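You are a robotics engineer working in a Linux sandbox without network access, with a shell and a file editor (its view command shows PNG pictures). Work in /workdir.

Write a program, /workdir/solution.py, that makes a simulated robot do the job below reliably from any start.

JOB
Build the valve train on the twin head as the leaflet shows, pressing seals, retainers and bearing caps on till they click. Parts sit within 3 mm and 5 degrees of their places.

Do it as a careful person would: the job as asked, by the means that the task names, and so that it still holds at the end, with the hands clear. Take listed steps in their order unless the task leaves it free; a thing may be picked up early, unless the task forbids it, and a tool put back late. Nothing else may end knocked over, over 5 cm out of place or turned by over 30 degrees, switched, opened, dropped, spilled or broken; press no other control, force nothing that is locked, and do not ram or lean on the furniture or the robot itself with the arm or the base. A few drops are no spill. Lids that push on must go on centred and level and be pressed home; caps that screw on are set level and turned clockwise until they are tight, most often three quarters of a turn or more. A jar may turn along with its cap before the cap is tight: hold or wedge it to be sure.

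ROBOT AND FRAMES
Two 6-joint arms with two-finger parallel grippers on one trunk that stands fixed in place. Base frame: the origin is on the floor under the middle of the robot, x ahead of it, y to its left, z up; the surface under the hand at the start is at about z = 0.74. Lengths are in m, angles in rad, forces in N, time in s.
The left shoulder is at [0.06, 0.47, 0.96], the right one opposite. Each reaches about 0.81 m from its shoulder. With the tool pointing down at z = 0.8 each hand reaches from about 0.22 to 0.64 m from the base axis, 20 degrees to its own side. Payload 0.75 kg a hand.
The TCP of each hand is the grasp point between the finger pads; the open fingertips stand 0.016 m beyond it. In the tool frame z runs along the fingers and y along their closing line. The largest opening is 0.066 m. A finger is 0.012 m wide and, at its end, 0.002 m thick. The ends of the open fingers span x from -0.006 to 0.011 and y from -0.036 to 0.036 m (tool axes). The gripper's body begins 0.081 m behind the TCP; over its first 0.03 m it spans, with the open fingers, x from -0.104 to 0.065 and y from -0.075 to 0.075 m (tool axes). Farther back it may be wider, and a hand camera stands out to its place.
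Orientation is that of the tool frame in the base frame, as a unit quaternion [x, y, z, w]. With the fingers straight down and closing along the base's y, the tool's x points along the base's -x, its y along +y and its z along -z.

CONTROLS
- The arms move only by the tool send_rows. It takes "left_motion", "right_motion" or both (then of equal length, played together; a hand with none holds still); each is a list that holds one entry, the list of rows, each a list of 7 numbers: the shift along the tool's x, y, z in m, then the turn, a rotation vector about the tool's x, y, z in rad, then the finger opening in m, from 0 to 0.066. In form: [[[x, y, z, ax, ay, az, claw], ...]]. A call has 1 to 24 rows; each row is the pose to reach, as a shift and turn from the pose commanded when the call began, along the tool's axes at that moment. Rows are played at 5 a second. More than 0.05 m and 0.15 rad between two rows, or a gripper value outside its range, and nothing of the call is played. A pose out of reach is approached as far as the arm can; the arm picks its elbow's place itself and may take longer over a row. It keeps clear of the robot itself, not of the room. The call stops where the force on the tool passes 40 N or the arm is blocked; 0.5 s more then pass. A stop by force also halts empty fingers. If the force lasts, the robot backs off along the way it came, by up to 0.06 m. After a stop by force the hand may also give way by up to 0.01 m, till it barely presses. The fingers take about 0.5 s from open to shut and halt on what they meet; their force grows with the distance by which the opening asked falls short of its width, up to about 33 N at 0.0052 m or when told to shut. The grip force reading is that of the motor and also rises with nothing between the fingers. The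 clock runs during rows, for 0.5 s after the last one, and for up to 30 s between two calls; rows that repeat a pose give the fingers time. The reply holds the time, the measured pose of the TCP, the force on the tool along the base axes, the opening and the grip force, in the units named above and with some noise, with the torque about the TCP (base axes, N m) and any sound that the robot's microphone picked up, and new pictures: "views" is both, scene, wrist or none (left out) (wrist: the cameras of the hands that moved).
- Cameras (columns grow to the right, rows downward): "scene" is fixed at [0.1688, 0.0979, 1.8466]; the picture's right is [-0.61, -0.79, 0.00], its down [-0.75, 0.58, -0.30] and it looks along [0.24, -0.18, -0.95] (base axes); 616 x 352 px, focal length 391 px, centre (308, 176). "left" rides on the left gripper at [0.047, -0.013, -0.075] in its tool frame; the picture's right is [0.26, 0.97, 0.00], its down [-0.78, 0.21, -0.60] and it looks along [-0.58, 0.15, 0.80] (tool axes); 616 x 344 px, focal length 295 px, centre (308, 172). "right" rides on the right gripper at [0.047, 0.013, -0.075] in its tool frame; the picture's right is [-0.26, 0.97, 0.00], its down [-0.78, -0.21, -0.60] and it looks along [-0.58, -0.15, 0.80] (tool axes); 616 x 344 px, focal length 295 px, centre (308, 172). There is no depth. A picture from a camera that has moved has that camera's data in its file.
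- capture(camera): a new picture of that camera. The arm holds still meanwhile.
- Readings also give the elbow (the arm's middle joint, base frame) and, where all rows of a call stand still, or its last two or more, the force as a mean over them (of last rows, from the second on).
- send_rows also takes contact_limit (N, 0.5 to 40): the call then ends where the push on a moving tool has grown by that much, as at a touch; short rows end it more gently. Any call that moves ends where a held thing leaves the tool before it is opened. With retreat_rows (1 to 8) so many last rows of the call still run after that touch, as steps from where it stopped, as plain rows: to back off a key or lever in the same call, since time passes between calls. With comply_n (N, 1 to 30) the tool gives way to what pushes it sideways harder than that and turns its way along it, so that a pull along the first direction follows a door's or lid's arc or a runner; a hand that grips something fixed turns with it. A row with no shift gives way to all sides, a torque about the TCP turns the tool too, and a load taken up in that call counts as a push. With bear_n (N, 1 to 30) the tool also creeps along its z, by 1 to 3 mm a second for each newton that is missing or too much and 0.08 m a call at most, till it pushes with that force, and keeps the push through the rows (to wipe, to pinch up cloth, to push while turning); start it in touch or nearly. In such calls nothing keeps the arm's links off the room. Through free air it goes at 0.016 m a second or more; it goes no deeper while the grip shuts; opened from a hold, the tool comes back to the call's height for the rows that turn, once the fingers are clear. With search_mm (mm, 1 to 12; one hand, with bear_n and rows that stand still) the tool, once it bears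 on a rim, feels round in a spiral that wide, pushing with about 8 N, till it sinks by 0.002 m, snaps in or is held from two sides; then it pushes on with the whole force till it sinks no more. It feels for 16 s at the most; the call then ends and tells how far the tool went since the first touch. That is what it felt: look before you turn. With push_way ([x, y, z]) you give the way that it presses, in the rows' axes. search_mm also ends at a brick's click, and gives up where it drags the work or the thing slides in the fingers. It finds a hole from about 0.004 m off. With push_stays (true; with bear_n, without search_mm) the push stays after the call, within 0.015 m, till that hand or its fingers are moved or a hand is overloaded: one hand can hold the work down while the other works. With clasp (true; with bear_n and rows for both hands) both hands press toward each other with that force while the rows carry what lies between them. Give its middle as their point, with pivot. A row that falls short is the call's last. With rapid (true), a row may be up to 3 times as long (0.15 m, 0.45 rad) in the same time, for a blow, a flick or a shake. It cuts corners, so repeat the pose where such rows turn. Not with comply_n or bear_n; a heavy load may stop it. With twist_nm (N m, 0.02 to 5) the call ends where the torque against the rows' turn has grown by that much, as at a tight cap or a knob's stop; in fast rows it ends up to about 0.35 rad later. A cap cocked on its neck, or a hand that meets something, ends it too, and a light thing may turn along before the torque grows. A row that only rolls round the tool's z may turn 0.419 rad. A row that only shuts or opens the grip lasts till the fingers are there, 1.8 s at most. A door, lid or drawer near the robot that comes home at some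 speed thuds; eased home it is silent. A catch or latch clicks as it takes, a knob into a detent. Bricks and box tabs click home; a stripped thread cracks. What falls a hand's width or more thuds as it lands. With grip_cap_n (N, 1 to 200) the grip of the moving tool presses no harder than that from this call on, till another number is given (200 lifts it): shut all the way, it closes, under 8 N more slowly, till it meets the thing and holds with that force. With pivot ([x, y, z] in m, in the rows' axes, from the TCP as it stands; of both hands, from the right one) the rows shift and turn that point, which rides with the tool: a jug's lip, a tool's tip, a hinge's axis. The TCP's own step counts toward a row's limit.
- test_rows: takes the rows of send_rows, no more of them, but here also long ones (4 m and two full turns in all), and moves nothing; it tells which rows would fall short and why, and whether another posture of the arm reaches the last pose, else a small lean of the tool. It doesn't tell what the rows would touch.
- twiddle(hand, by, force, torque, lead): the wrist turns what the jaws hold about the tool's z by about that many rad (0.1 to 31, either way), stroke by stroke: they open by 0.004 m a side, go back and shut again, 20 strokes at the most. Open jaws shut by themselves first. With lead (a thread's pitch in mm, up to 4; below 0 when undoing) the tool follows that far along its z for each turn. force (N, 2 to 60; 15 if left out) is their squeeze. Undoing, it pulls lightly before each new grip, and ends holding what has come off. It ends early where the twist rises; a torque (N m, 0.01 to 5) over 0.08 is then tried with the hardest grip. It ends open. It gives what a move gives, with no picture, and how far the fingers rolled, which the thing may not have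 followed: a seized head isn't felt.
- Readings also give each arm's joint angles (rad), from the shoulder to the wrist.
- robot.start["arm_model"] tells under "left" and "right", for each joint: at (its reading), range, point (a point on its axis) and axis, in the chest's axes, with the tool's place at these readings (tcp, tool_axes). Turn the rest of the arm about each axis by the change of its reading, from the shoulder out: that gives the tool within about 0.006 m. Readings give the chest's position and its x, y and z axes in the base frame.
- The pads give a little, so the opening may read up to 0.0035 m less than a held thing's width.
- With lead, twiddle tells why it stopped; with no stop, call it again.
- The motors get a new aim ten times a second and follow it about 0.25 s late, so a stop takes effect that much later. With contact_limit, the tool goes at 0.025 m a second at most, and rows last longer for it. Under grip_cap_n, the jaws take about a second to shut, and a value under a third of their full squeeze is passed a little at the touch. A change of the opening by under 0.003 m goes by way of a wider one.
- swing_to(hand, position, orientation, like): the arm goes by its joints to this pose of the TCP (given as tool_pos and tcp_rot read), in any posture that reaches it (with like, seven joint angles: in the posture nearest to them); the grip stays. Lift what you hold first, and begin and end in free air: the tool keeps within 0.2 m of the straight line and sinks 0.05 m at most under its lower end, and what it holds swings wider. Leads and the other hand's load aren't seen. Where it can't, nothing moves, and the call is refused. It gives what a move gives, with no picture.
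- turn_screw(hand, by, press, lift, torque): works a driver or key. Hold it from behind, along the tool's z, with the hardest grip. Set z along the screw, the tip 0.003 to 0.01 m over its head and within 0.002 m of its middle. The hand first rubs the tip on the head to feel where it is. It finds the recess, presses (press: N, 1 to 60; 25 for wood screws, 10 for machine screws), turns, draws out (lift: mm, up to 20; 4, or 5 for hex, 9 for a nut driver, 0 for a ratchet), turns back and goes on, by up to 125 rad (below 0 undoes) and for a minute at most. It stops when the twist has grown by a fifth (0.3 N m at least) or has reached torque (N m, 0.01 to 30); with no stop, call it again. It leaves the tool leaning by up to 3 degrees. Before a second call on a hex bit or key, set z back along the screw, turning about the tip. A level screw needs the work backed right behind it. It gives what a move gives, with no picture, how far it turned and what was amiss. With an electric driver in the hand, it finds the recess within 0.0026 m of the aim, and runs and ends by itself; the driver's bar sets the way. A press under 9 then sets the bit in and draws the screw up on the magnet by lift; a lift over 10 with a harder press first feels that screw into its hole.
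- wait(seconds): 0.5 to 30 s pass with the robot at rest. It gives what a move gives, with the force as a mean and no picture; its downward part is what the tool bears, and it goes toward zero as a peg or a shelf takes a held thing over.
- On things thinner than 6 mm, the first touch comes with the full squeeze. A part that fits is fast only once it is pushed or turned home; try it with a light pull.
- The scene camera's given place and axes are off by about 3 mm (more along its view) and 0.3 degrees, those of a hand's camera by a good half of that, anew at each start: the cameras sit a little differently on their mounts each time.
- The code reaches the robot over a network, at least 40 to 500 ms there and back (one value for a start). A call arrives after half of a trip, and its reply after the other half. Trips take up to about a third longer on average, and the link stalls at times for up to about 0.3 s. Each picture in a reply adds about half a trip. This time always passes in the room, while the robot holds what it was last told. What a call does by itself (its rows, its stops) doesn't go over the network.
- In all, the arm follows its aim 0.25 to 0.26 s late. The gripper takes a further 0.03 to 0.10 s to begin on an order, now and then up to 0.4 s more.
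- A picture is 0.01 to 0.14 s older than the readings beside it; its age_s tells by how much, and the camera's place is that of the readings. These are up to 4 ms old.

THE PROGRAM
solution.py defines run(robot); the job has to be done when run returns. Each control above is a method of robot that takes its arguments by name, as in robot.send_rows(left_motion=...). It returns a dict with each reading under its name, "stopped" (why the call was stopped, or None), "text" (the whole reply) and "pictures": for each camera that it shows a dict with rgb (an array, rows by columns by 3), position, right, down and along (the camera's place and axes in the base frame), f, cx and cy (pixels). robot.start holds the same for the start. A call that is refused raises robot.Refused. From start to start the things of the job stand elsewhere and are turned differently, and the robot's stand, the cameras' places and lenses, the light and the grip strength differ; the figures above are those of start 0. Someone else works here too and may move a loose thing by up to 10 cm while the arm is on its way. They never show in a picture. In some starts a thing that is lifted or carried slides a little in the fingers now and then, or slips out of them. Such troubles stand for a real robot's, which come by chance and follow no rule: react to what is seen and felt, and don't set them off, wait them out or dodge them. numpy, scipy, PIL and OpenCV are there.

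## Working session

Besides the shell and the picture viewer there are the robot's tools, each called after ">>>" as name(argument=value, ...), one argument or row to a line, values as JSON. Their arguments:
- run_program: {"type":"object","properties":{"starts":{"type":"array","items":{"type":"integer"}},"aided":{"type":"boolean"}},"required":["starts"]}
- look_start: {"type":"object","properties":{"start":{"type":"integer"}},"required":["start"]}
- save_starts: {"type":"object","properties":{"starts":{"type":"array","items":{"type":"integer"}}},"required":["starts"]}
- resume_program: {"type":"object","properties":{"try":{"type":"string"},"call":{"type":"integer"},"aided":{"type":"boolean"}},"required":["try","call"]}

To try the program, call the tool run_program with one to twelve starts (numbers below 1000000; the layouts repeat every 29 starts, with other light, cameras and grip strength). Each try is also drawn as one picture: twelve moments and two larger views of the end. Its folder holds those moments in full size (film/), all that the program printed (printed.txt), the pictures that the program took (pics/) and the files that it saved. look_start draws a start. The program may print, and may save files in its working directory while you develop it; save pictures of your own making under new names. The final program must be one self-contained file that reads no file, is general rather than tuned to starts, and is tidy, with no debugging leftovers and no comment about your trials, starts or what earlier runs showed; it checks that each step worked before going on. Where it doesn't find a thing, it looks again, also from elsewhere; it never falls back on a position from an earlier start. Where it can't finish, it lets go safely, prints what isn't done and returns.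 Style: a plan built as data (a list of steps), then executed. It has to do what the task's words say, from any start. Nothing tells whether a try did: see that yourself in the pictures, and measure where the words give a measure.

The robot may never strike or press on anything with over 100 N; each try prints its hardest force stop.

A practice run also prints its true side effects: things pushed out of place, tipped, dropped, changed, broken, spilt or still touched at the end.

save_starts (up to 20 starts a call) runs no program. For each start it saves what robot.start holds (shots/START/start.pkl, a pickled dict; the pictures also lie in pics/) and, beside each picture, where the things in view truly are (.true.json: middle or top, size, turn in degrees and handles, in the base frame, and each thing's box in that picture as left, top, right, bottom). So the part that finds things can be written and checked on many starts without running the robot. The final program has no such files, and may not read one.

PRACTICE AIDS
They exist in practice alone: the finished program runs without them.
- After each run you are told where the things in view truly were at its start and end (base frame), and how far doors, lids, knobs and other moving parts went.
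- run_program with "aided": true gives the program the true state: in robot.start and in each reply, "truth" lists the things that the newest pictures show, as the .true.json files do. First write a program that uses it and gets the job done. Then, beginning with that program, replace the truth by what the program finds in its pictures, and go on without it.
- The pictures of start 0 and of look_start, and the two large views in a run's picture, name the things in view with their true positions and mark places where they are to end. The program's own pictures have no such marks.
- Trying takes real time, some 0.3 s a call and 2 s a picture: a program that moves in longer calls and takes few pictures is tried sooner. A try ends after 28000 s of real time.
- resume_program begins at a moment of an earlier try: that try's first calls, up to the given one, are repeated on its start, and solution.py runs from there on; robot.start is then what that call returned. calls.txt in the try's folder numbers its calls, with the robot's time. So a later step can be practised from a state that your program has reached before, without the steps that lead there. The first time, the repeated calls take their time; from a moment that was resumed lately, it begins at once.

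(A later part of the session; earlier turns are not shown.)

```bash
cd /workdir; cat src/b_hand.py src/c_things.py src/d_arm.py
```

```text
# ---------------------------------------------------------------- the gripper as its camera sees it

OPEN = 66 * MM
TIP = 16.3 * MM
# Corners of a finger in the tool frame (mm), y counted outward from its half of the opening.
FAR_TIP, NEAR_TIP, HEEL = (-1.4, 0, 16.3), (8.35, 0, 16.3), (8.35, 2, 16.3)
FAR_ROOT, NEAR_ROOT = (-23.8, 6.3, -45.8), (17.9, 22.6, -30.8)
FINGER_HULLS = (
    [FAR_TIP, NEAR_TIP, HEEL, (-28, 7.5, -58), (-28, 30, -58), (20.5, 28.5, -44), (18, 6, -44)],
    [(21 + 10.3 * math.cos(a), y, -52.5 + 10.3 * math.sin(a)) for a in np.arange(16) * math.pi / 8 for y in (9.5, 25)]
    + [(-28, 9.5, -58), (-28, 30, -58), (28, 30, -62), (-28, 9.5, -85), (-28, 40, -85)])


def on_finger(corners, side, gap):
    return (np.array(corners, float) + (0, gap / MM / 2, 0)) * (1, side, 1)


def finger_edges(gap):
    shape = Shape(1.0)
    for side in (1, -1):
        for a, b, end in ((FAR_TIP, FAR_ROOT, 0.75), (FAR_TIP, NEAR_TIP, 0.9), (HEEL, NEAR_ROOT, 0.75)):
            a, b = on_finger([a, b], side, gap)
            shape.line(a + 0.07 * (b - a), a + end * (b - a))
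    return shape


def cover_fingers(view, mount, gap):
    """Marks the pixels that the fingers hide."""
    for side in (1, -1):
        for hull in FINGER_HULLS:
            local = mount.inv(on_finger(hull, side, gap) * MM)
            pixels = local[:, :2] / np.maximum(local[:, 2:], 4 * MM) * view.f + view.centre
            cv2.fillConvexPoly(view.covered, cv2.convexHull(np.rint(pixels).astype(np.int32)), 1)
    view.covered = cv2.dilate(view.covered, np.ones((5, 5), np.uint8))


def tool_pose(reply, hand):
    return Pose(reply[hand + "_tool_pos"], Rotation.from_quat(reply[hand + "_tcp_rot"]).as_matrix())


def find_mount(reply, hand):
    """The camera's pose in the tool frame, set right by where it sees the fingers."""
    view = View(reply["pictures"][hand])
    view.pose = tool_pose(reply, hand).inv @ view.told
    edges = finger_edges(reply[hand + "_finger_gap"])
    fit = fit_edges([view], [(edges, Pose())], Pose(), spread(2, 0.15), (16, 10, 5, 3, 2))
    return fit.pose.inv @ view.pose if fit.share > 0.5 else view.pose


# ---------------------------------------------------------------- the things of the job (sizes in mm)

TABLE = 0.74
BOARD = 6 * MM
STEMS = (-63, -21, 21, 63)
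STEM_TIP = 106.5
DOWEL_TOP = 90.7
HOUSING_FOOT = 81.5
TOWER_TOP = 42.2


def head_shape():
    """Its x points to the sprocket's end, and z up from the table."""
    shape = Shape(2.5)
    shape.box(-134.7, 134.7, -59.6, 59.6, 0.2, 12, "tb")
    shape.box(-112.9, 112.9, -41.9, 41.9, 12, 58.2, "tu")
    shape.box(-110, 110, -39.25, 39.25, 12, 62, "t")
    shape.rectangle(59.7, 110.2, -56.8, -47.1, 12)
    for end in (1, -1):
        shape.box(end * 86.4, end * 109.4, -25.3, 25.3, 62, 81.4, "tu")
        shape.rod((end * 98, 0, 81.4), (end * 98, 0, DOWEL_TOP - 2), 3.7, "sa")
        shape.ring((end * 98, 0, DOWEL_TOP), 2.5)
        for side in (1, -1):
            shape.ring((end * 126, side * 51, 12.2), 5.5)
    shape.spacing = 1.5
    for x in STEMS:
        shape.rod((x, 0, 73.5), (x, 0, STEM_TIP), 2.65, "sb")
        shape.rod((x, 0, 63.3), (x, 0, 73.5), 4.5, "sab")
        shape.rod((x, 0, 62), (x, 0, 63.3), 9, "b")
    return shape


def seal_shape():
    shape = Shape(0.8)
    shape.rod((0, 0, 0.3), (0, 0, 9), 7, "sa")
    shape.rod((0, 0, 9.3), (0, 0, 13), 6.2, "sab")
    shape.ring((0, 0, 13), 3)
    return shape


def spring_shape():
    shape = Shape(1.5)
    shape.rod((0, 0, 0.8), (0, 0, 35.2), 11.8, "sab")
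    return shape


def retainer_shape():
    shape = Shape(1.0)
    shape.rod((0, 0, 3.2), (0, 0, 11), 12, "sab")
    shape.rod((0, 0, 0), (0, 0, 3.2), 8, "")
    shape.ring((0, 0, 11), 5.2)
    return shape


def tappet_shape():
    shape = Shape(1.2)
    shape.rod((0, 0, 0.3), (0, 0, 23), 14.9, "sa")
    shape.rod((0, 0, 23), (0, 0, 24), 14.4, "b")
    return shape


def housing_shape():
    shape = Shape(2.0)
    shape.box(-110.5, 110.5, -25.4, 25.4, 0, 21, "tbu")
    for x in STEMS:
        shape.ring((x, 0, 21), 15.75)
    for end in (1, -1):
        shape.box(end * 88.5, end * 107.5, -25.4, 25.4, 21, 32)
        for side in (1, -1):
            shape.box(end * 88.5, end * 107.5, side * 10.1, side * 25.4, 21, TOWER_TOP, "t")
            shape.rod((end * 98.2, side * 18, TOWER_TOP), (end * 98.2, side * 18, 48.5), 2.5, "sb")
            for x in (88.5, 107.5):
                shape.line((end * x, side * 25.4, 21), (end * x, side * 25.4, TOWER_TOP))
    return shape


def camshaft_shape():
    """Its x runs along the shaft to the sprocket, from midway between the journals."""
    shape = Shape(1.5)

    def piece(x0, x1, radius, edges):
        shape.rod((x0, 0, 0), (x1, 0, 0), radius, edges)

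    breaks = [-83.8] + [x + side * 6 for x in STEMS for side in (-1, 1)] + [83.8]
    for x0, x1 in zip(breaks[::2], breaks[1::2]):
        piece(x0, x1, 7.6, "sab")
    for x in STEMS:
        piece(x - 6, x + 6, 12, "")
    for end in (1, -1):
        piece(end * 84, end * 86, 12.2, "a")
        piece(end * 86, end * 108.2, 9.8, "sb")
    piece(108.2, 115, 7.6, "s")
    piece(115, 120.5, 20, "sab")
    return shape


def cap_shape():
    """Its x runs along the camshaft."""
    shape = Shape(1.2)
    shape.box(-9.3, 9.3, -25.2, 25.2, 0.5, 18, "tu")
    for side in (1, -1):
        shape.ring((0, side * 18, 18), 3.2)
        shape.ring((side * 9.3, 0, -0.5), 10.2, (EY, EZ), (10, 170))
        shape.line((-9.3, side * 25.2, 0.5), (9.3, side * 25.2, 0.5))
        for end in (1, -1):
            shape.line((end * 9.3, side * 10, 0.5), (end * 9.3, side * 25.2, 0.5))
    return shape


def rest_shape():
    shape = Shape()
    shape.box(-110, 110, -22, 22, 0, 6, "t")
    for end in (1, -1):
        shape.box(end * 90, end * 106, -20, 20, 6, 31)
    return shape


class Kind:
    """A kind of part: its shape, where the fingers take it, and its seats on the head."""

    def __init__(self, name, shape, widths, hold, seats, entry, click=0, drop=0):
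        self.name, self.shape, self.click, self.drop = name, shape, click, drop * MM
        self.round = not isinstance(widths, dict)
        self.widths = widths
        self.hold = np.array(hold) * MM
        self.seats = [Pose(np.array(seat) * MM) for seat in seats]
        self.entry = (entry - seats[0][2]) * MM
        low, high = shape.bounds
        self.middle = (low + high) / 2
        self.size = high - low
        self.spins = np.arange(24) * 15 * DEG if self.round else (0,) if "shaft" in name else (0, math.pi)

    def width(self, azimuth):
        """How wide it is for fingers that lean toward this azimuth of its own frame."""
        return MM * (self.widths if self.round else self.widths[round(azimuth / DEG) % 360])


def on_stems(z):
    return [(x, 0, z) for x in STEMS]


HEAD, REST = head_shape(), rest_shape()
AXLE = HOUSING_FOOT + TOWER_TOP
SEAL = Kind("stem seal", seal_shape(), 14, (0, 0, 7), on_stems(64.5), STEM_TIP, click=20)
SPRING = Kind("valve spring", spring_shape(), 24, (0, 0, 26), on_stems(62), STEM_TIP)
RETAINER = Kind("spring retainer", retainer_shape(), 24, (0, 0, 8.5), on_stems(95), STEM_TIP, click=20)
HOUSING = Kind("cam housing", housing_shape(), {0: 52, 180: 52}, (0, 0, 9), [(0, 0, HOUSING_FOOT)], STEM_TIP)
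TAPPET = Kind("tappet", tappet_shape(), 30, (0, 0, 18), on_stems(85), HOUSING_FOOT + 21, drop=8)
CAMSHAFT = Kind("camshaft", camshaft_shape(), {0: 15, 180: 15}, (5, 0, 0), [(0, 0, AXLE)], AXLE + 14)
CAP = Kind("bearing cap", cap_shape(), {0: 52, 90: 20, 180: 52, 270: 20}, (0, 0, 9),
           [(end * 98.2, 0, AXLE) for end in (1, -1)], AXLE + 7, click=20)
KINDS = (SEAL, SPRING, RETAINER, HOUSING, TAPPET, CAMSHAFT, CAP)


class Part:
    """A loose part, where it was last seen."""

    def __init__(self, kind, pose, score=1.0):
        self.kind, self.pose, self.score = kind, pose, score
        self.failures = 0

    @property
    def middle(self):
        return self.pose(self.kind.middle)

    @property
    def lean(self):
        return angle_between(self.pose.r[:, 2], EZ)


# ---------------------------------------------------------------- the arms

UPPER_ARM, ELBOW_OFFSET, FOREARM, WRIST = 0.3058, 0.1956, 0.3002, 0.1997
SHOULDERS = {"left": np.array([0.06, 0.47, 0.96]), "right": np.array([0.06, -0.47, 0.96])}
DOWN = np.diag([-1.0, 1, -1])
LOWEST = np.array([-2.9, -1.7, 0.40, -2.3, 0.22, -2.95])
HIGHEST = np.array([2.9, 1.19, 3.0, 2.3, 2.12, 2.95])
# A joint rests SAG beyond its aim on average, and trails it by FRICTION either way.
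SAG = np.array([0, 14, -10, 0, 16, -3]) * 1e-3
FRICTION = np.array([3, 13, 6, 2, 4, 2]) * 1e-3
# How far off the readings may be: joint zeros, bending under weight, the shoulder's place, the camera's aim.
ERROR_SPREAD = np.r_[np.array([1.5, 0.6, 0.8, 3, 2.5, 2.5, 0.5, 0.5, 0.5]) * DEG, [1.0 * MM] * 3, [0.15 * DEG] * 3]


def forward(hand, q):
    """The tool's pose for the angles of waist, shoulder, elbow, forearm roll, wrist and tool roll."""
    waist = about_z(q[0])
    forearm = waist @ about_y(q[1] + q[2])
    tool = forearm @ about_z(q[3]) @ about_y(q[4]) @ about_z(q[5])
    elbow = SHOULDERS[hand] + UPPER_ARM * (waist @ about_y(q[1] + ELBOW_OFFSET))[:, 2]
    return Pose(elbow + FOREARM * forearm[:, 2] + WRIST * tool[:, 2], tool)


def inverse(hand, pose):
    x, y, z = pose.p - WRIST * pose.r[:, 2] - SHOULDERS[hand]
    waist, out = math.atan2(y, x), math.hypot(x, y)
    bend = math.acos(max(-1, min(1, (out ** 2 + z ** 2 - UPPER_ARM ** 2 - FOREARM ** 2) / (2 * UPPER_ARM * FOREARM))))
    upper = math.atan2(out, z) - math.atan2(FOREARM * math.sin(bend), UPPER_ARM + FOREARM * math.cos(bend))
    m = (about_z(waist) @ about_y(upper + bend)).T @ pose.r
    return np.array([waist, upper - ELBOW_OFFSET, bend + ELBOW_OFFSET, math.atan2(m[1, 2], m[0, 2]),
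                     math.acos(max(-1, min(1, m[2, 2]))), math.atan2(m[2, 1], -m[2, 0])])


def joint_errors(q, errors):
    upper, fore = math.sin(q[1] + ELBOW_OFFSET), math.sin(q[1] + q[2])
    loads = np.array([0, (upper + fore) / 2 - 0.8, fore - 0.9, 0, math.sin(q[1] + q[2] + q[4] * math.cos(q[3])), 0])
    return errors[:6] + loads * errors[[6, 6, 7, 7, 8, 8]]


def true_pose(hand, q, errors):
    pose = forward(hand, q + joint_errors(q, errors))
    return Pose(pose.p + errors[9:12], pose.r @ turn(errors[12:]))


def leaning(azimuth, tilt):
    """The tool's turn when it points down and its tips lean out toward the azimuth."""
    return about_z(azimuth) @ about_y(-tilt) @ DOWN


class Arm:
    """One arm: what it reads, what it was last told, and how its readings err."""

    def __init__(self, robot, hand):
        self.robot, self.hand = robot, hand
        self.errors = np.zeros(len(ERROR_SPREAD))
        self.mount = find_mount(robot.start, hand)
        self.mat = MAT_COLOUR
        self.claw = OPEN
        self.play = np.zeros(6)
        self.read(robot.start)
        self.aim = self.q - SAG

    def read(self, reply):
        self.reply = reply
        self.q = inverse(self.hand, tool_pose(reply, self.hand))
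        self.gap = reply[self.hand + "_finger_gap"]

    @property
    def pose(self):
        return self.pose_at(self.q)

    def pose_at(self, q):
        return true_pose(self.hand, q, self.errors)

    def joints_for(self, pose):
        q = inverse(self.hand, Pose(pose.p - self.errors[9:12], pose.r @ turn(-self.errors[12:])))
        return q - joint_errors(q - self.errors[:6], self.errors)

    def view(self):
        """The hand camera's picture in the last reply."""
        view = View(self.reply["pictures"][self.hand])
        view.arm, view.q, view.pose = self, self.q, self.pose @ self.mount
        cover_fingers(view, self.mount, self.gap)
        view.balance(self.mat)
        self.mat = view.mat
        return view

    def aims_for(self, path):
        """The aims that lead the joints along the path in spite of their friction."""
        aims, play, last = [self.aim], self.play, self.q
        for q in path:
            play = np.clip(play + 6 * (q - last), -FRICTION, FRICTION)
            aim, before, last = self.aim + q - self.q + play - self.play, aims[-1], q
            step = forward(self.hand, aim).step_from(forward(self.hand, before))
            pieces = math.ceil(max(norm(step[:3]) / 0.047, norm(step[3:]) / 0.14, 0.1))
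            aims += [before + (aim - before) * (i + 1) / pieces for i in range(pieces)]
        return aims[1:]

    def rows_for(self, aims):
        back = forward(self.hand, self.aim).inv
        steps = [back @ forward(self.hand, aim) for aim in aims]
        return [[[*step.p.tolist(), *turn_of(step.r).tolist(), float(self.claw)] for step in steps]]

    def played(self, aim, reply, free=True):
        """Books a call's outcome. Where the robot chose its own way, its aim is guessed from the readings."""
        before = self.q
        self.read(reply)
        if free and not reply["stopped"] and "out of reach" not in reply["text"]:
            self.play = np.clip(self.play + (aim - self.aim) - (self.q - before), -FRICTION, FRICTION)
            self.aim = aim
        else:
            self.play = np.zeros(6)
            self.aim = self.q - SAG

    def run(self, path, rest=0, look=False, **options):
        """Plays a path of joint angles, then rests so many rows. Returns why it stopped, if it did."""
        aims = self.aims_for(path)
        aims += (aims[-1:] or [self.aim]) * rest
        for first in range(0, len(aims), 24):
            chunk = aims[first:first + 24]
            views = {"views": "wrist"} if look and first + 24 >= len(aims) else {}
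            reply = self.robot.send_rows(**{self.hand + "_motion": self.rows_for(chunk)}, **views, **options)
            self.played(chunk[-1], reply, free="bear_n" not in options and "comply_n" not in options)
            if reply["stopped"]:
                return reply["stopped"]
        return None

    def look(self):
        if self.hand not in (self.reply.get("pictures") or {}):
            self.run([], rest=1, look=True)
        return self.view()

    def grip(self, claw, **options):
        self.claw = min(max(claw, 0), OPEN)
        return self.run([], rest=2, **options)

    def straight(self, goal, step=0.025, start=None):
        """Joint angles along the straight way to the goal."""
        start = start or self.pose
        way = goal.step_from(start)
        count = math.ceil(max(norm(way[:3]) / step, norm(way[3:]) / 0.1, 0.1))
        return [self.joints_for(start.nudged(way * (i + 1) / count)) for i in range(count)]

    def sweep(self, start, end):
        """Joint angles evenly from start to end, as few as the rows allow."""
        places = [forward(self.hand, start + (end - start) * i / 6) for i in range(7)]
        steps = [b.step_from(a) for a, b in zip(places, places[1:])]
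        count = math.ceil(6 * max(max(norm(s[:3]) / 0.042, norm(s[3:]) / 0.13, 0.01) for s in steps))
        return [start + (end - start) * (i + 1) / count for i in range(count)]

    def miss(self, goal, point):
        """How far a point of the tool is from where the goal has it."""
        return goal(point) - self.pose(point)

    def settle(self, goal, point, aside, height, tries=4):
        """Corrects till a point of the tool is that near its goal sideways and in height."""
        for _ in range(tries):
            miss = self.miss(goal, point)
            if norm(miss[:2]) < aside and abs(miss[2]) < height:
                return True
            if self.run([self.joints_for(goal)]):
                break
        return False
```

```bash
cd /workdir; cat src/e_space.py src/f_head.py src/g_world.py
```

```text
# ---------------------------------------------------------------- room for the hand, and ways to grip

PAD = np.array([3.5 * MM, 0, TIP - 4 * MM])


def finger_points():
    """Points on a finger's skin, y counted outward from its half of the opening."""
    points = []
    for back in (0, 3, 6, 10, 14, 19, 25, 32, 40, 50, 62, 74):
        far, near = -1.4 - 0.36 * back, 8.35 + 0.2 * back + min(max(back - 45, 0) * 0.6, 9)
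        inner, outer = 0.1 * back, min(2 + 0.44 * back, 30)
        points += [(x, y, 16.3 - back) for x in np.linspace(far, near, 3 + back // 20) for y in (inner, outer)]
    return np.array(points)


FINGER = finger_points()
# The gripper's body, camera and wrist as balls: x, y, z and radius in the tool frame.
BODY = MM * np.array([(0, y, -96, 22) for y in (-56, -28, 0, 28, 56)] + [(54, y, -88, 15) for y in (-13, 13)]
                     + [(32, 0, -100, 18), (-45, 0, -114, 25), (-84, 0, -122, 27), (0, 0, -135, 38), (0, 0, -185, 40)])
NO_WAY = math.inf


def both_fingers(gap):
    return np.vstack([on_finger(FINGER, side, gap) for side in (1, -1)]) * MM


def clearance(points, radii, bodies):
    """The least room between the bodies and each set of balls (sets, balls, 3)."""
    flat = points.reshape(-1, 3)
    room = np.full(len(flat), 0.06)
    radii = np.broadcast_to(radii, points.shape[:2]).ravel()
    for shape, pose in bodies:
        local, (low, high) = pose.inv(flat), shape.bounds
        near = np.maximum(low - local, local - high).max(1) < radii + 0.03
        if near.any():
            room[near] = np.minimum(room[near], shape.distance(local[near]) - radii[near])
    return room.reshape(points.shape[:2]).min(1)


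def body_room(tools, bodies):
    balls = np.array([tool(BODY[:, :3]) for tool in tools])
    return np.minimum(clearance(balls, BODY[:, 3], bodies), (balls[..., 2] - BODY[:, 3]).min(1) - TABLE - 3 * MM)


def finger_room(tools, gap, bodies):
    fingers = both_fingers(gap)
    points = np.array([tool(fingers) for tool in tools])
    return np.minimum(clearance(points, 0, bodies), 3 * (points[..., 2].min(1) - TABLE) + 10 * MM)


def crowding(room, least, ample):
    """A cost that is nothing with ample room and endless with less than the least."""
    return np.where(room < least, NO_WAY, 3 * np.clip((ample - room) / (ample - least), 0, 1) ** 2)


def strain(arm, tool):
    """How awkward a pose is for the arm."""
    q = arm.joints_for(tool)
    if (q < LOWEST).any() or (q > HIGHEST).any():
        return NO_WAY
    excess = np.array([(0.85 - q[2]) / 0.3, (0.6 - q[4]) / 0.3, (q[2] - 2.4) / 0.3, (q[4] - 1.85) / 0.25,
                       (abs(q[3]) - 1) / 0.8, (abs(q[5]) - 2.2) / 0.6])
    return (np.maximum(excess, 0) ** 2).sum() + 0.3 * abs(q[3]) + 0.15 * abs(q[5])


def reach_costs(arm, tools, gap, bodies, rise=0.05):
    """What it costs to have the tool at each pose, and to come down to it from so far above."""
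    costs = np.array([strain(arm, tool) for tool in tools])
    usable = [i for i in np.flatnonzero(costs < NO_WAY) if strain(arm, tools[i].shifted(rise * EZ)) < NO_WAY]
    result = np.full(len(tools), NO_WAY)
    if usable:
        chosen = [tools[i] for i in usable]
        result[usable] = (costs[usable] + crowding(finger_room(chosen, gap, bodies), 1 * MM, 7 * MM)
                          + crowding(body_room(chosen, bodies), 4 * MM, 20 * MM))
    return result


class Grip:
    """How a part is held: the fingers lean by tilt toward an azimuth of the part's frame."""

    def __init__(self, kind, azimuth, tilt):
        self.kind, self.azimuth, self.tilt = kind, azimuth, tilt
        self.width = kind.width(azimuth)
        self.tool = Pose(kind.hold, leaning(azimuth, tilt)) @ Pose(-PAD)

    @property
    def opening(self):
        return min(self.width + 14 * MM, OPEN)

    @property
    def parting(self):
        return min(self.width + 6 * MM, OPEN)


class Move:
    """One carry of a part by one arm, to a seat or (seat None) to a spot on the table."""

    def __init__(self, cost=NO_WAY, arm=None, part=None, grip=None, source=None, target=None, seat=None):
        self.cost, self.arm, self.part, self.grip = cost, arm, part, grip
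        self.source, self.target, self.seat = source, target, seat


def by_cost(moves):
    return min(moves, key=lambda move: move.cost, default=Move())


def resting(kind, x, y, heading, lean=0.0):
    """The pose of a part with its middle over (x, y) that just touches the table."""
    r = about_z(heading) @ about_y(lean)
    half = kind.size / 2
    return Pose(np.array([x, y, TABLE + abs(r[2, 2]) * half[2] + math.sin(abs(lean)) * half[0]]) - r @ kind.middle, r)


class Planner:
    """Chooses arms, grips and stops on the table for the world as it stands."""

    TILTS = np.array([4, 13, 22, 30, 37, 43, 48]) * DEG
    HEADINGS = np.arange(16) * math.pi / 8

    def __init__(self, arms, world):
        self.arms, self.world = arms, world
        self.known = {}

    def cheapest(self, arm, poses, grip, gap, bodies):
        if norm((poses[0].p - SHOULDERS[arm.hand])[:2]) > 0.78:
            return NO_WAY, None
        costs = reach_costs(arm, [over_table(pose @ grip.tool) for pose in poses], gap, bodies)
        return costs.min(), poses[costs.argmin()]

    def grips(self, part):
        """The grips that suit the way a part lies, each with the poses of the part that it may start from."""
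        kind = part.kind
        if part.lean < 55 * DEG:
            poses = [part.pose @ level(0, 0, 0, spin) for spin in kind.spins]
            sides = (0,) if kind.round else [a * DEG for a in kind.widths if a < 180 or len(kind.spins) == 1]
            return [(Grip(kind, side, tilt), poses) for side in sides for tilt in self.TILTS]
        axis = part.pose.r[:, 2]
        heading = math.atan2(axis[1], axis[0])
        if part.lean > 150 * DEG:
            poses = [part.pose @ level(0, 0, 0, spin) for spin in kind.spins]
            return [(Grip(kind, 0, math.pi + tilt * DEG), poses) for tilt in (-40, -32, 35, 45)]
        ways = [(side, Pose(part.pose.p, about_z(heading + (side < 0) * math.pi) @ about_y(side * part.lean)))
                for side in (1, -1)]
        return [(Grip(kind, 0, side * part.lean + tilt * DEG), [pose])
                for side, pose in ways for tilt in (-42, -35, -27, -12, 4, 18, 32, 40, 47)]

    def pickups(self, part, original=None):
        bodies = self.world.bodies(without=original or part)
        moves = []
        for arm, (grip, poses) in itertools.product(self.arms, self.grips(part)):
            if body_room([Pose((0, 0, 2)) @ grip.tool], [(part.kind.shape, Pose((0, 0, 2)))])[0] > 5 * MM:
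                cost, source = self.cheapest(arm, poses, grip, grip.opening, bodies)
                if cost < NO_WAY:
                    moves.append(Move(cost + abs(source.r[2, 1]) * 4, arm, part, grip, source))
        return moves

    def seating(self, pickup, seat):
        arm, grip = pickup.arm, pickup.grip
        if not 0 <= grip.tilt <= self.TILTS[-1] or grip.azimuth % math.pi:
            return Move()
        key = (arm, seat, grip.azimuth, grip.tilt)
            poses = [self.world.head @ seat @ level(0, 0, grip.kind.drop, spin) for spin in grip.kind.spins]
            self.known[key] = self.cheapest(arm, poses, grip, grip.parting, self.world.bodies(without=pickup.part))
        cost, target = self.known[key]
        cost += pickup.cost + (grip.tilt / (22 * DEG)) ** 2
        return Move(cost, arm, pickup.part, grip, pickup.source, target, seat)

    def onward(self, part, original, seats):
        """What it would still cost to seat a part from where it is to be put down."""
        pickups = self.pickups(part, original)
        if part.lean < 55 * DEG:
            return by_cost(self.seating(pickup, seat) for pickup in pickups for seat in seats).cost
        return 20 + min((p.cost for p in pickups if abs(wrap(p.grip.tilt)) < 56 * DEG), default=NO_WAY)

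    def setdowns(self, pickup):
        """The leans at which a part so held can be let go, each with the lean at which it then comes to rest."""
        tilt = pickup.grip.tilt
        if abs(wrap(tilt)) < 66 * DEG:
            return [(wrap(tilt) - np.clip(wrap(tilt), -40 * DEG, 47 * DEG), 0)]
        rest = math.copysign(math.pi / 2, wrap(tilt))
        return [(wrap(tilt) - np.clip(wrap(tilt) - rest, -40 * DEG, 47 * DEG), rest)]

    def staging(self, part, seats):
        """The best carry to a free spot on the table from which the part is nearer to being seated."""
        kind, best = part.kind, Move()
        bodies = self.world.bodies(without=part)
        pickups = sorted(self.pickups(part), key=lambda move: move.cost + abs(wrap(move.grip.tilt)))[:5]
        spots, onward = self.world.free_spots(part), {}
        for pickup, (x, y, headings) in itertools.product(pickups, spots):
            for lean, rest in self.setdowns(pickup):
                poses = [resting(kind, x, y, heading, lean) for heading in headings]
                tools = [over_table(pose @ pickup.grip.tool) for pose in poses]
                costs = pickup.cost + reach_costs(pickup.arm, tools, pickup.grip.opening, bodies)
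                costs += 20 * abs(lean - rest) + abs(wrap(pickup.grip.tilt - lean))
                for i in np.argsort(costs)[:1 if kind.round and not rest else 6]:
                    if costs[i] + (20 if rest else 0) < best.cost:
                        key = (x, y, rest, headings[i] if rest or not kind.round else 0)
                        if key not in onward:
                            onward[key] = self.onward(Part(kind, resting(kind, x, y, key[3], rest)), part, seats)
                        if costs[i] + onward[key] < best.cost:
                            best = Move(costs[i] + onward[key], pickup.arm, part, pickup.grip, pickup.source, poses[i])
        return best

    def next_move(self, parts, seats):
        """Shares the parts out over the seats, and returns the easiest carry that this calls for."""
        detour = 9.0
        table = [[by_cost(self.seating(pickup, seat) for pickup in pickups) for seat in seats]
                 for pickups in map(self.pickups, parts)]
        costs = np.array([[min(move.cost, detour) + 3 * part.failures for move in row] for part, row in zip(parts, table)])
        for i, j in sorted(zip(*linear_sum_assignment(costs)), key=lambda pair: costs[pair]):
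            move = table[i][j]
            if move.cost >= detour:
                staged = self.staging(parts[i], [seats[j]])
                move = staged if staged.cost + 3 < move.cost else move
            if move.cost < NO_WAY:
                return move
        return None


def over_table(tool, floor=TABLE):
    """The tool's pose, raised as far as its fingertips need to clear the floor."""
    lowest = min(tool(np.array([FAR_TIP, NEAR_TIP]) * MM)[:, 2])
    return tool.shifted(max(floor + 1 * MM - lowest, 0) * EZ)


# ---------------------------------------------------------------- finding the head, and how the arms err

def blobs(mask, least, most):
    count, labels, stats, centres = cv2.connectedComponentsWithStats(mask.astype(np.uint8))
    return [(centres[i], stats[i, 4]) for i in range(1, count) if least <= stats[i, 4] <= most]


def find_head(view):
    """Fits the head to a picture, starting from each pair of brass valve guides in it."""
    red, green, blue = np.moveaxis(view.tone, 2, 0)
    brass = (red - blue > 0.12 * (red + blue) + 6) & (red > green) & (view.covered == 0)
    height, pitch = 70 * MM, (STEMS[1] - STEMS[0]) * MM
    guides = [view.at_height(centre, TABLE + height) for centre, _ in blobs(brass, 3, 500)]
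    guides = [guide for guide in guides if 0.25 < guide[0] < 0.68 and abs(guide[1]) < 0.45]
    best, tried = Fit(Pose()), []
    for a, b in itertools.permutations(guides, 2):
        stretch = norm(b - a) / pitch
        if abs(stretch - 1) > 0.18 or b[1] > a[1] - pitch / 2:
            continue
        for offset in (-pitch, 0, pitch):
            middle = (a + b) / 2 + unit(b - a) * offset
            if all(norm(middle - other) > 15 * MM for other in tried):
                tried.append(middle)
                middle = view.pose.p + (middle - view.pose.p) / stretch
                guess = Pose(middle - height * EZ, about_z(math.atan2(b[1] - a[1], b[0] - a[0])))
                fit = fit_edges([view], [(HEAD, Pose())], guess, spread(15, 4), (10, 7, 5, 3, 2))
                best = max(best, fit, key=lambda f: f.share)
    return best


class Sighting:
    """The head's pose in the tool's frame, as fitted at one posture."""

    def __init__(self, view, fit):
        self.arm, self.q = view.arm, view.q
        self.head = (view.pose @ view.arm.mount.inv).inv @ fit.pose
        self.pivot = Pose((0, 0, 80 * MM))
        shift = np.eye(6)
        shift[:3, 3:] = -np.cross(np.eye(3), fit.pose.r @ self.pivot.p)
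        doubt = 4 * shift @ np.linalg.inv(fit.weight + spread(30, 8)) @ shift.T + np.linalg.inv(spread(0.5, 0.2))
        self.scale = np.linalg.cholesky(np.linalg.inv(doubt)).T

    def miss(self, errors, head):
        seen = true_pose(self.arm.hand, self.q, errors) @ self.head
        return self.scale @ (seen @ self.pivot).step_from(head @ self.pivot)


def calibrate(arms, sightings):
    """Sets the arms' errors so that all sightings agree on one level head, and returns that head."""
    count = len(ERROR_SPREAD)

    def unpack(x):
        head = level(x[0] * MM, x[1] * MM, TABLE, x[2] * DEG)
        return head, {arm: x[3 + i * count:][:count] * ERROR_SPREAD for i, arm in enumerate(arms)}

    def misses(x):
        head, errors = unpack(x)
        return np.concatenate([s.miss(errors[s.arm], head) for s in sightings] + [x[3:]])

    first = sightings[0].arm.pose_at(sightings[0].q) @ sightings[0].head
    start = np.concatenate([first.p[:2] / MM, [first.yaw / DEG]] + [arm.errors / ERROR_SPREAD for arm in arms])
    head, errors = unpack(least_squares(misses, start, loss="soft_l1", f_scale=2.5, max_nfev=20).x)
    for arm in arms:
        arm.errors = errors[arm]
    return head


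# ---------------------------------------------------------------- what is known of the table

def leaflet_shape():
    shape = Shape()
    for z in range(0, 270, 45):
        shape.box(0.3 * z, 200, -420, 420, z, z + 45)
    return shape


class World:
    def __init__(self):
        self.head = None
        self.parts = []
        self.seated = []
        self.fixtures = [(leaflet_shape(), level(0.70, -0.2, TABLE))]
        self.board = None

    def assembly(self):
        """The head and what has been seated on it, in the head's frame."""
        return [(HEAD, Pose())] + [(kind.shape, seat) for kind, seat in self.seated]

    def bodies(self, without=None):
        return (self.fixtures + [(shape, self.head @ seat) for shape, seat in self.assembly()]
                + [(part.kind.shape, part.pose) for part in self.parts if part is not without])

    def free_spots(self, part):
        """Some spots spread over the mat where the part has room, each with the headings that fit."""
        kind, bodies = part.kind, self.bodies(without=part)
        grid = np.array([(x, y) for x in np.arange(0.25, 0.6, 0.015) for y in np.arange(-0.45, 0.46, 0.015)])
        headings = Planner.HEADINGS
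        along = np.linspace(-1, 1, 9) * max(kind.size[0] - kind.size[1], 0) / 2
        radius = max(kind.size[1], kind.size[2] * kind.round) / 2
        room = []
        for heading in headings[:8] if along.any() else headings[:1]:
            spine = grid[:, None] + along[:, None] * (math.cos(heading), math.sin(heading))
            points = np.concatenate([spine, np.full(spine.shape[:2] + (1,), TABLE + 3 * MM)], 2)
            room.append(np.minimum(clearance(points, radius, bodies), spine[..., 0].min(1) - radius - 0.21))
        room = np.resize(room, (len(headings), len(grid))).T
        merit = np.minimum(room.max(1), 0.03) - 0.02 * abs(grid[:, 1])
        merit[room.max(1) < 12 * MM] = -1
        spots = []
        while len(spots) < 9 and merit.max() > -1:
            i = merit.argmax()
            spots.append((*grid[i], headings[room[i] >= 12 * MM]))
            merit[np.linalg.norm(grid - grid[i], axis=1) < 0.09] = -1
        return spots
```

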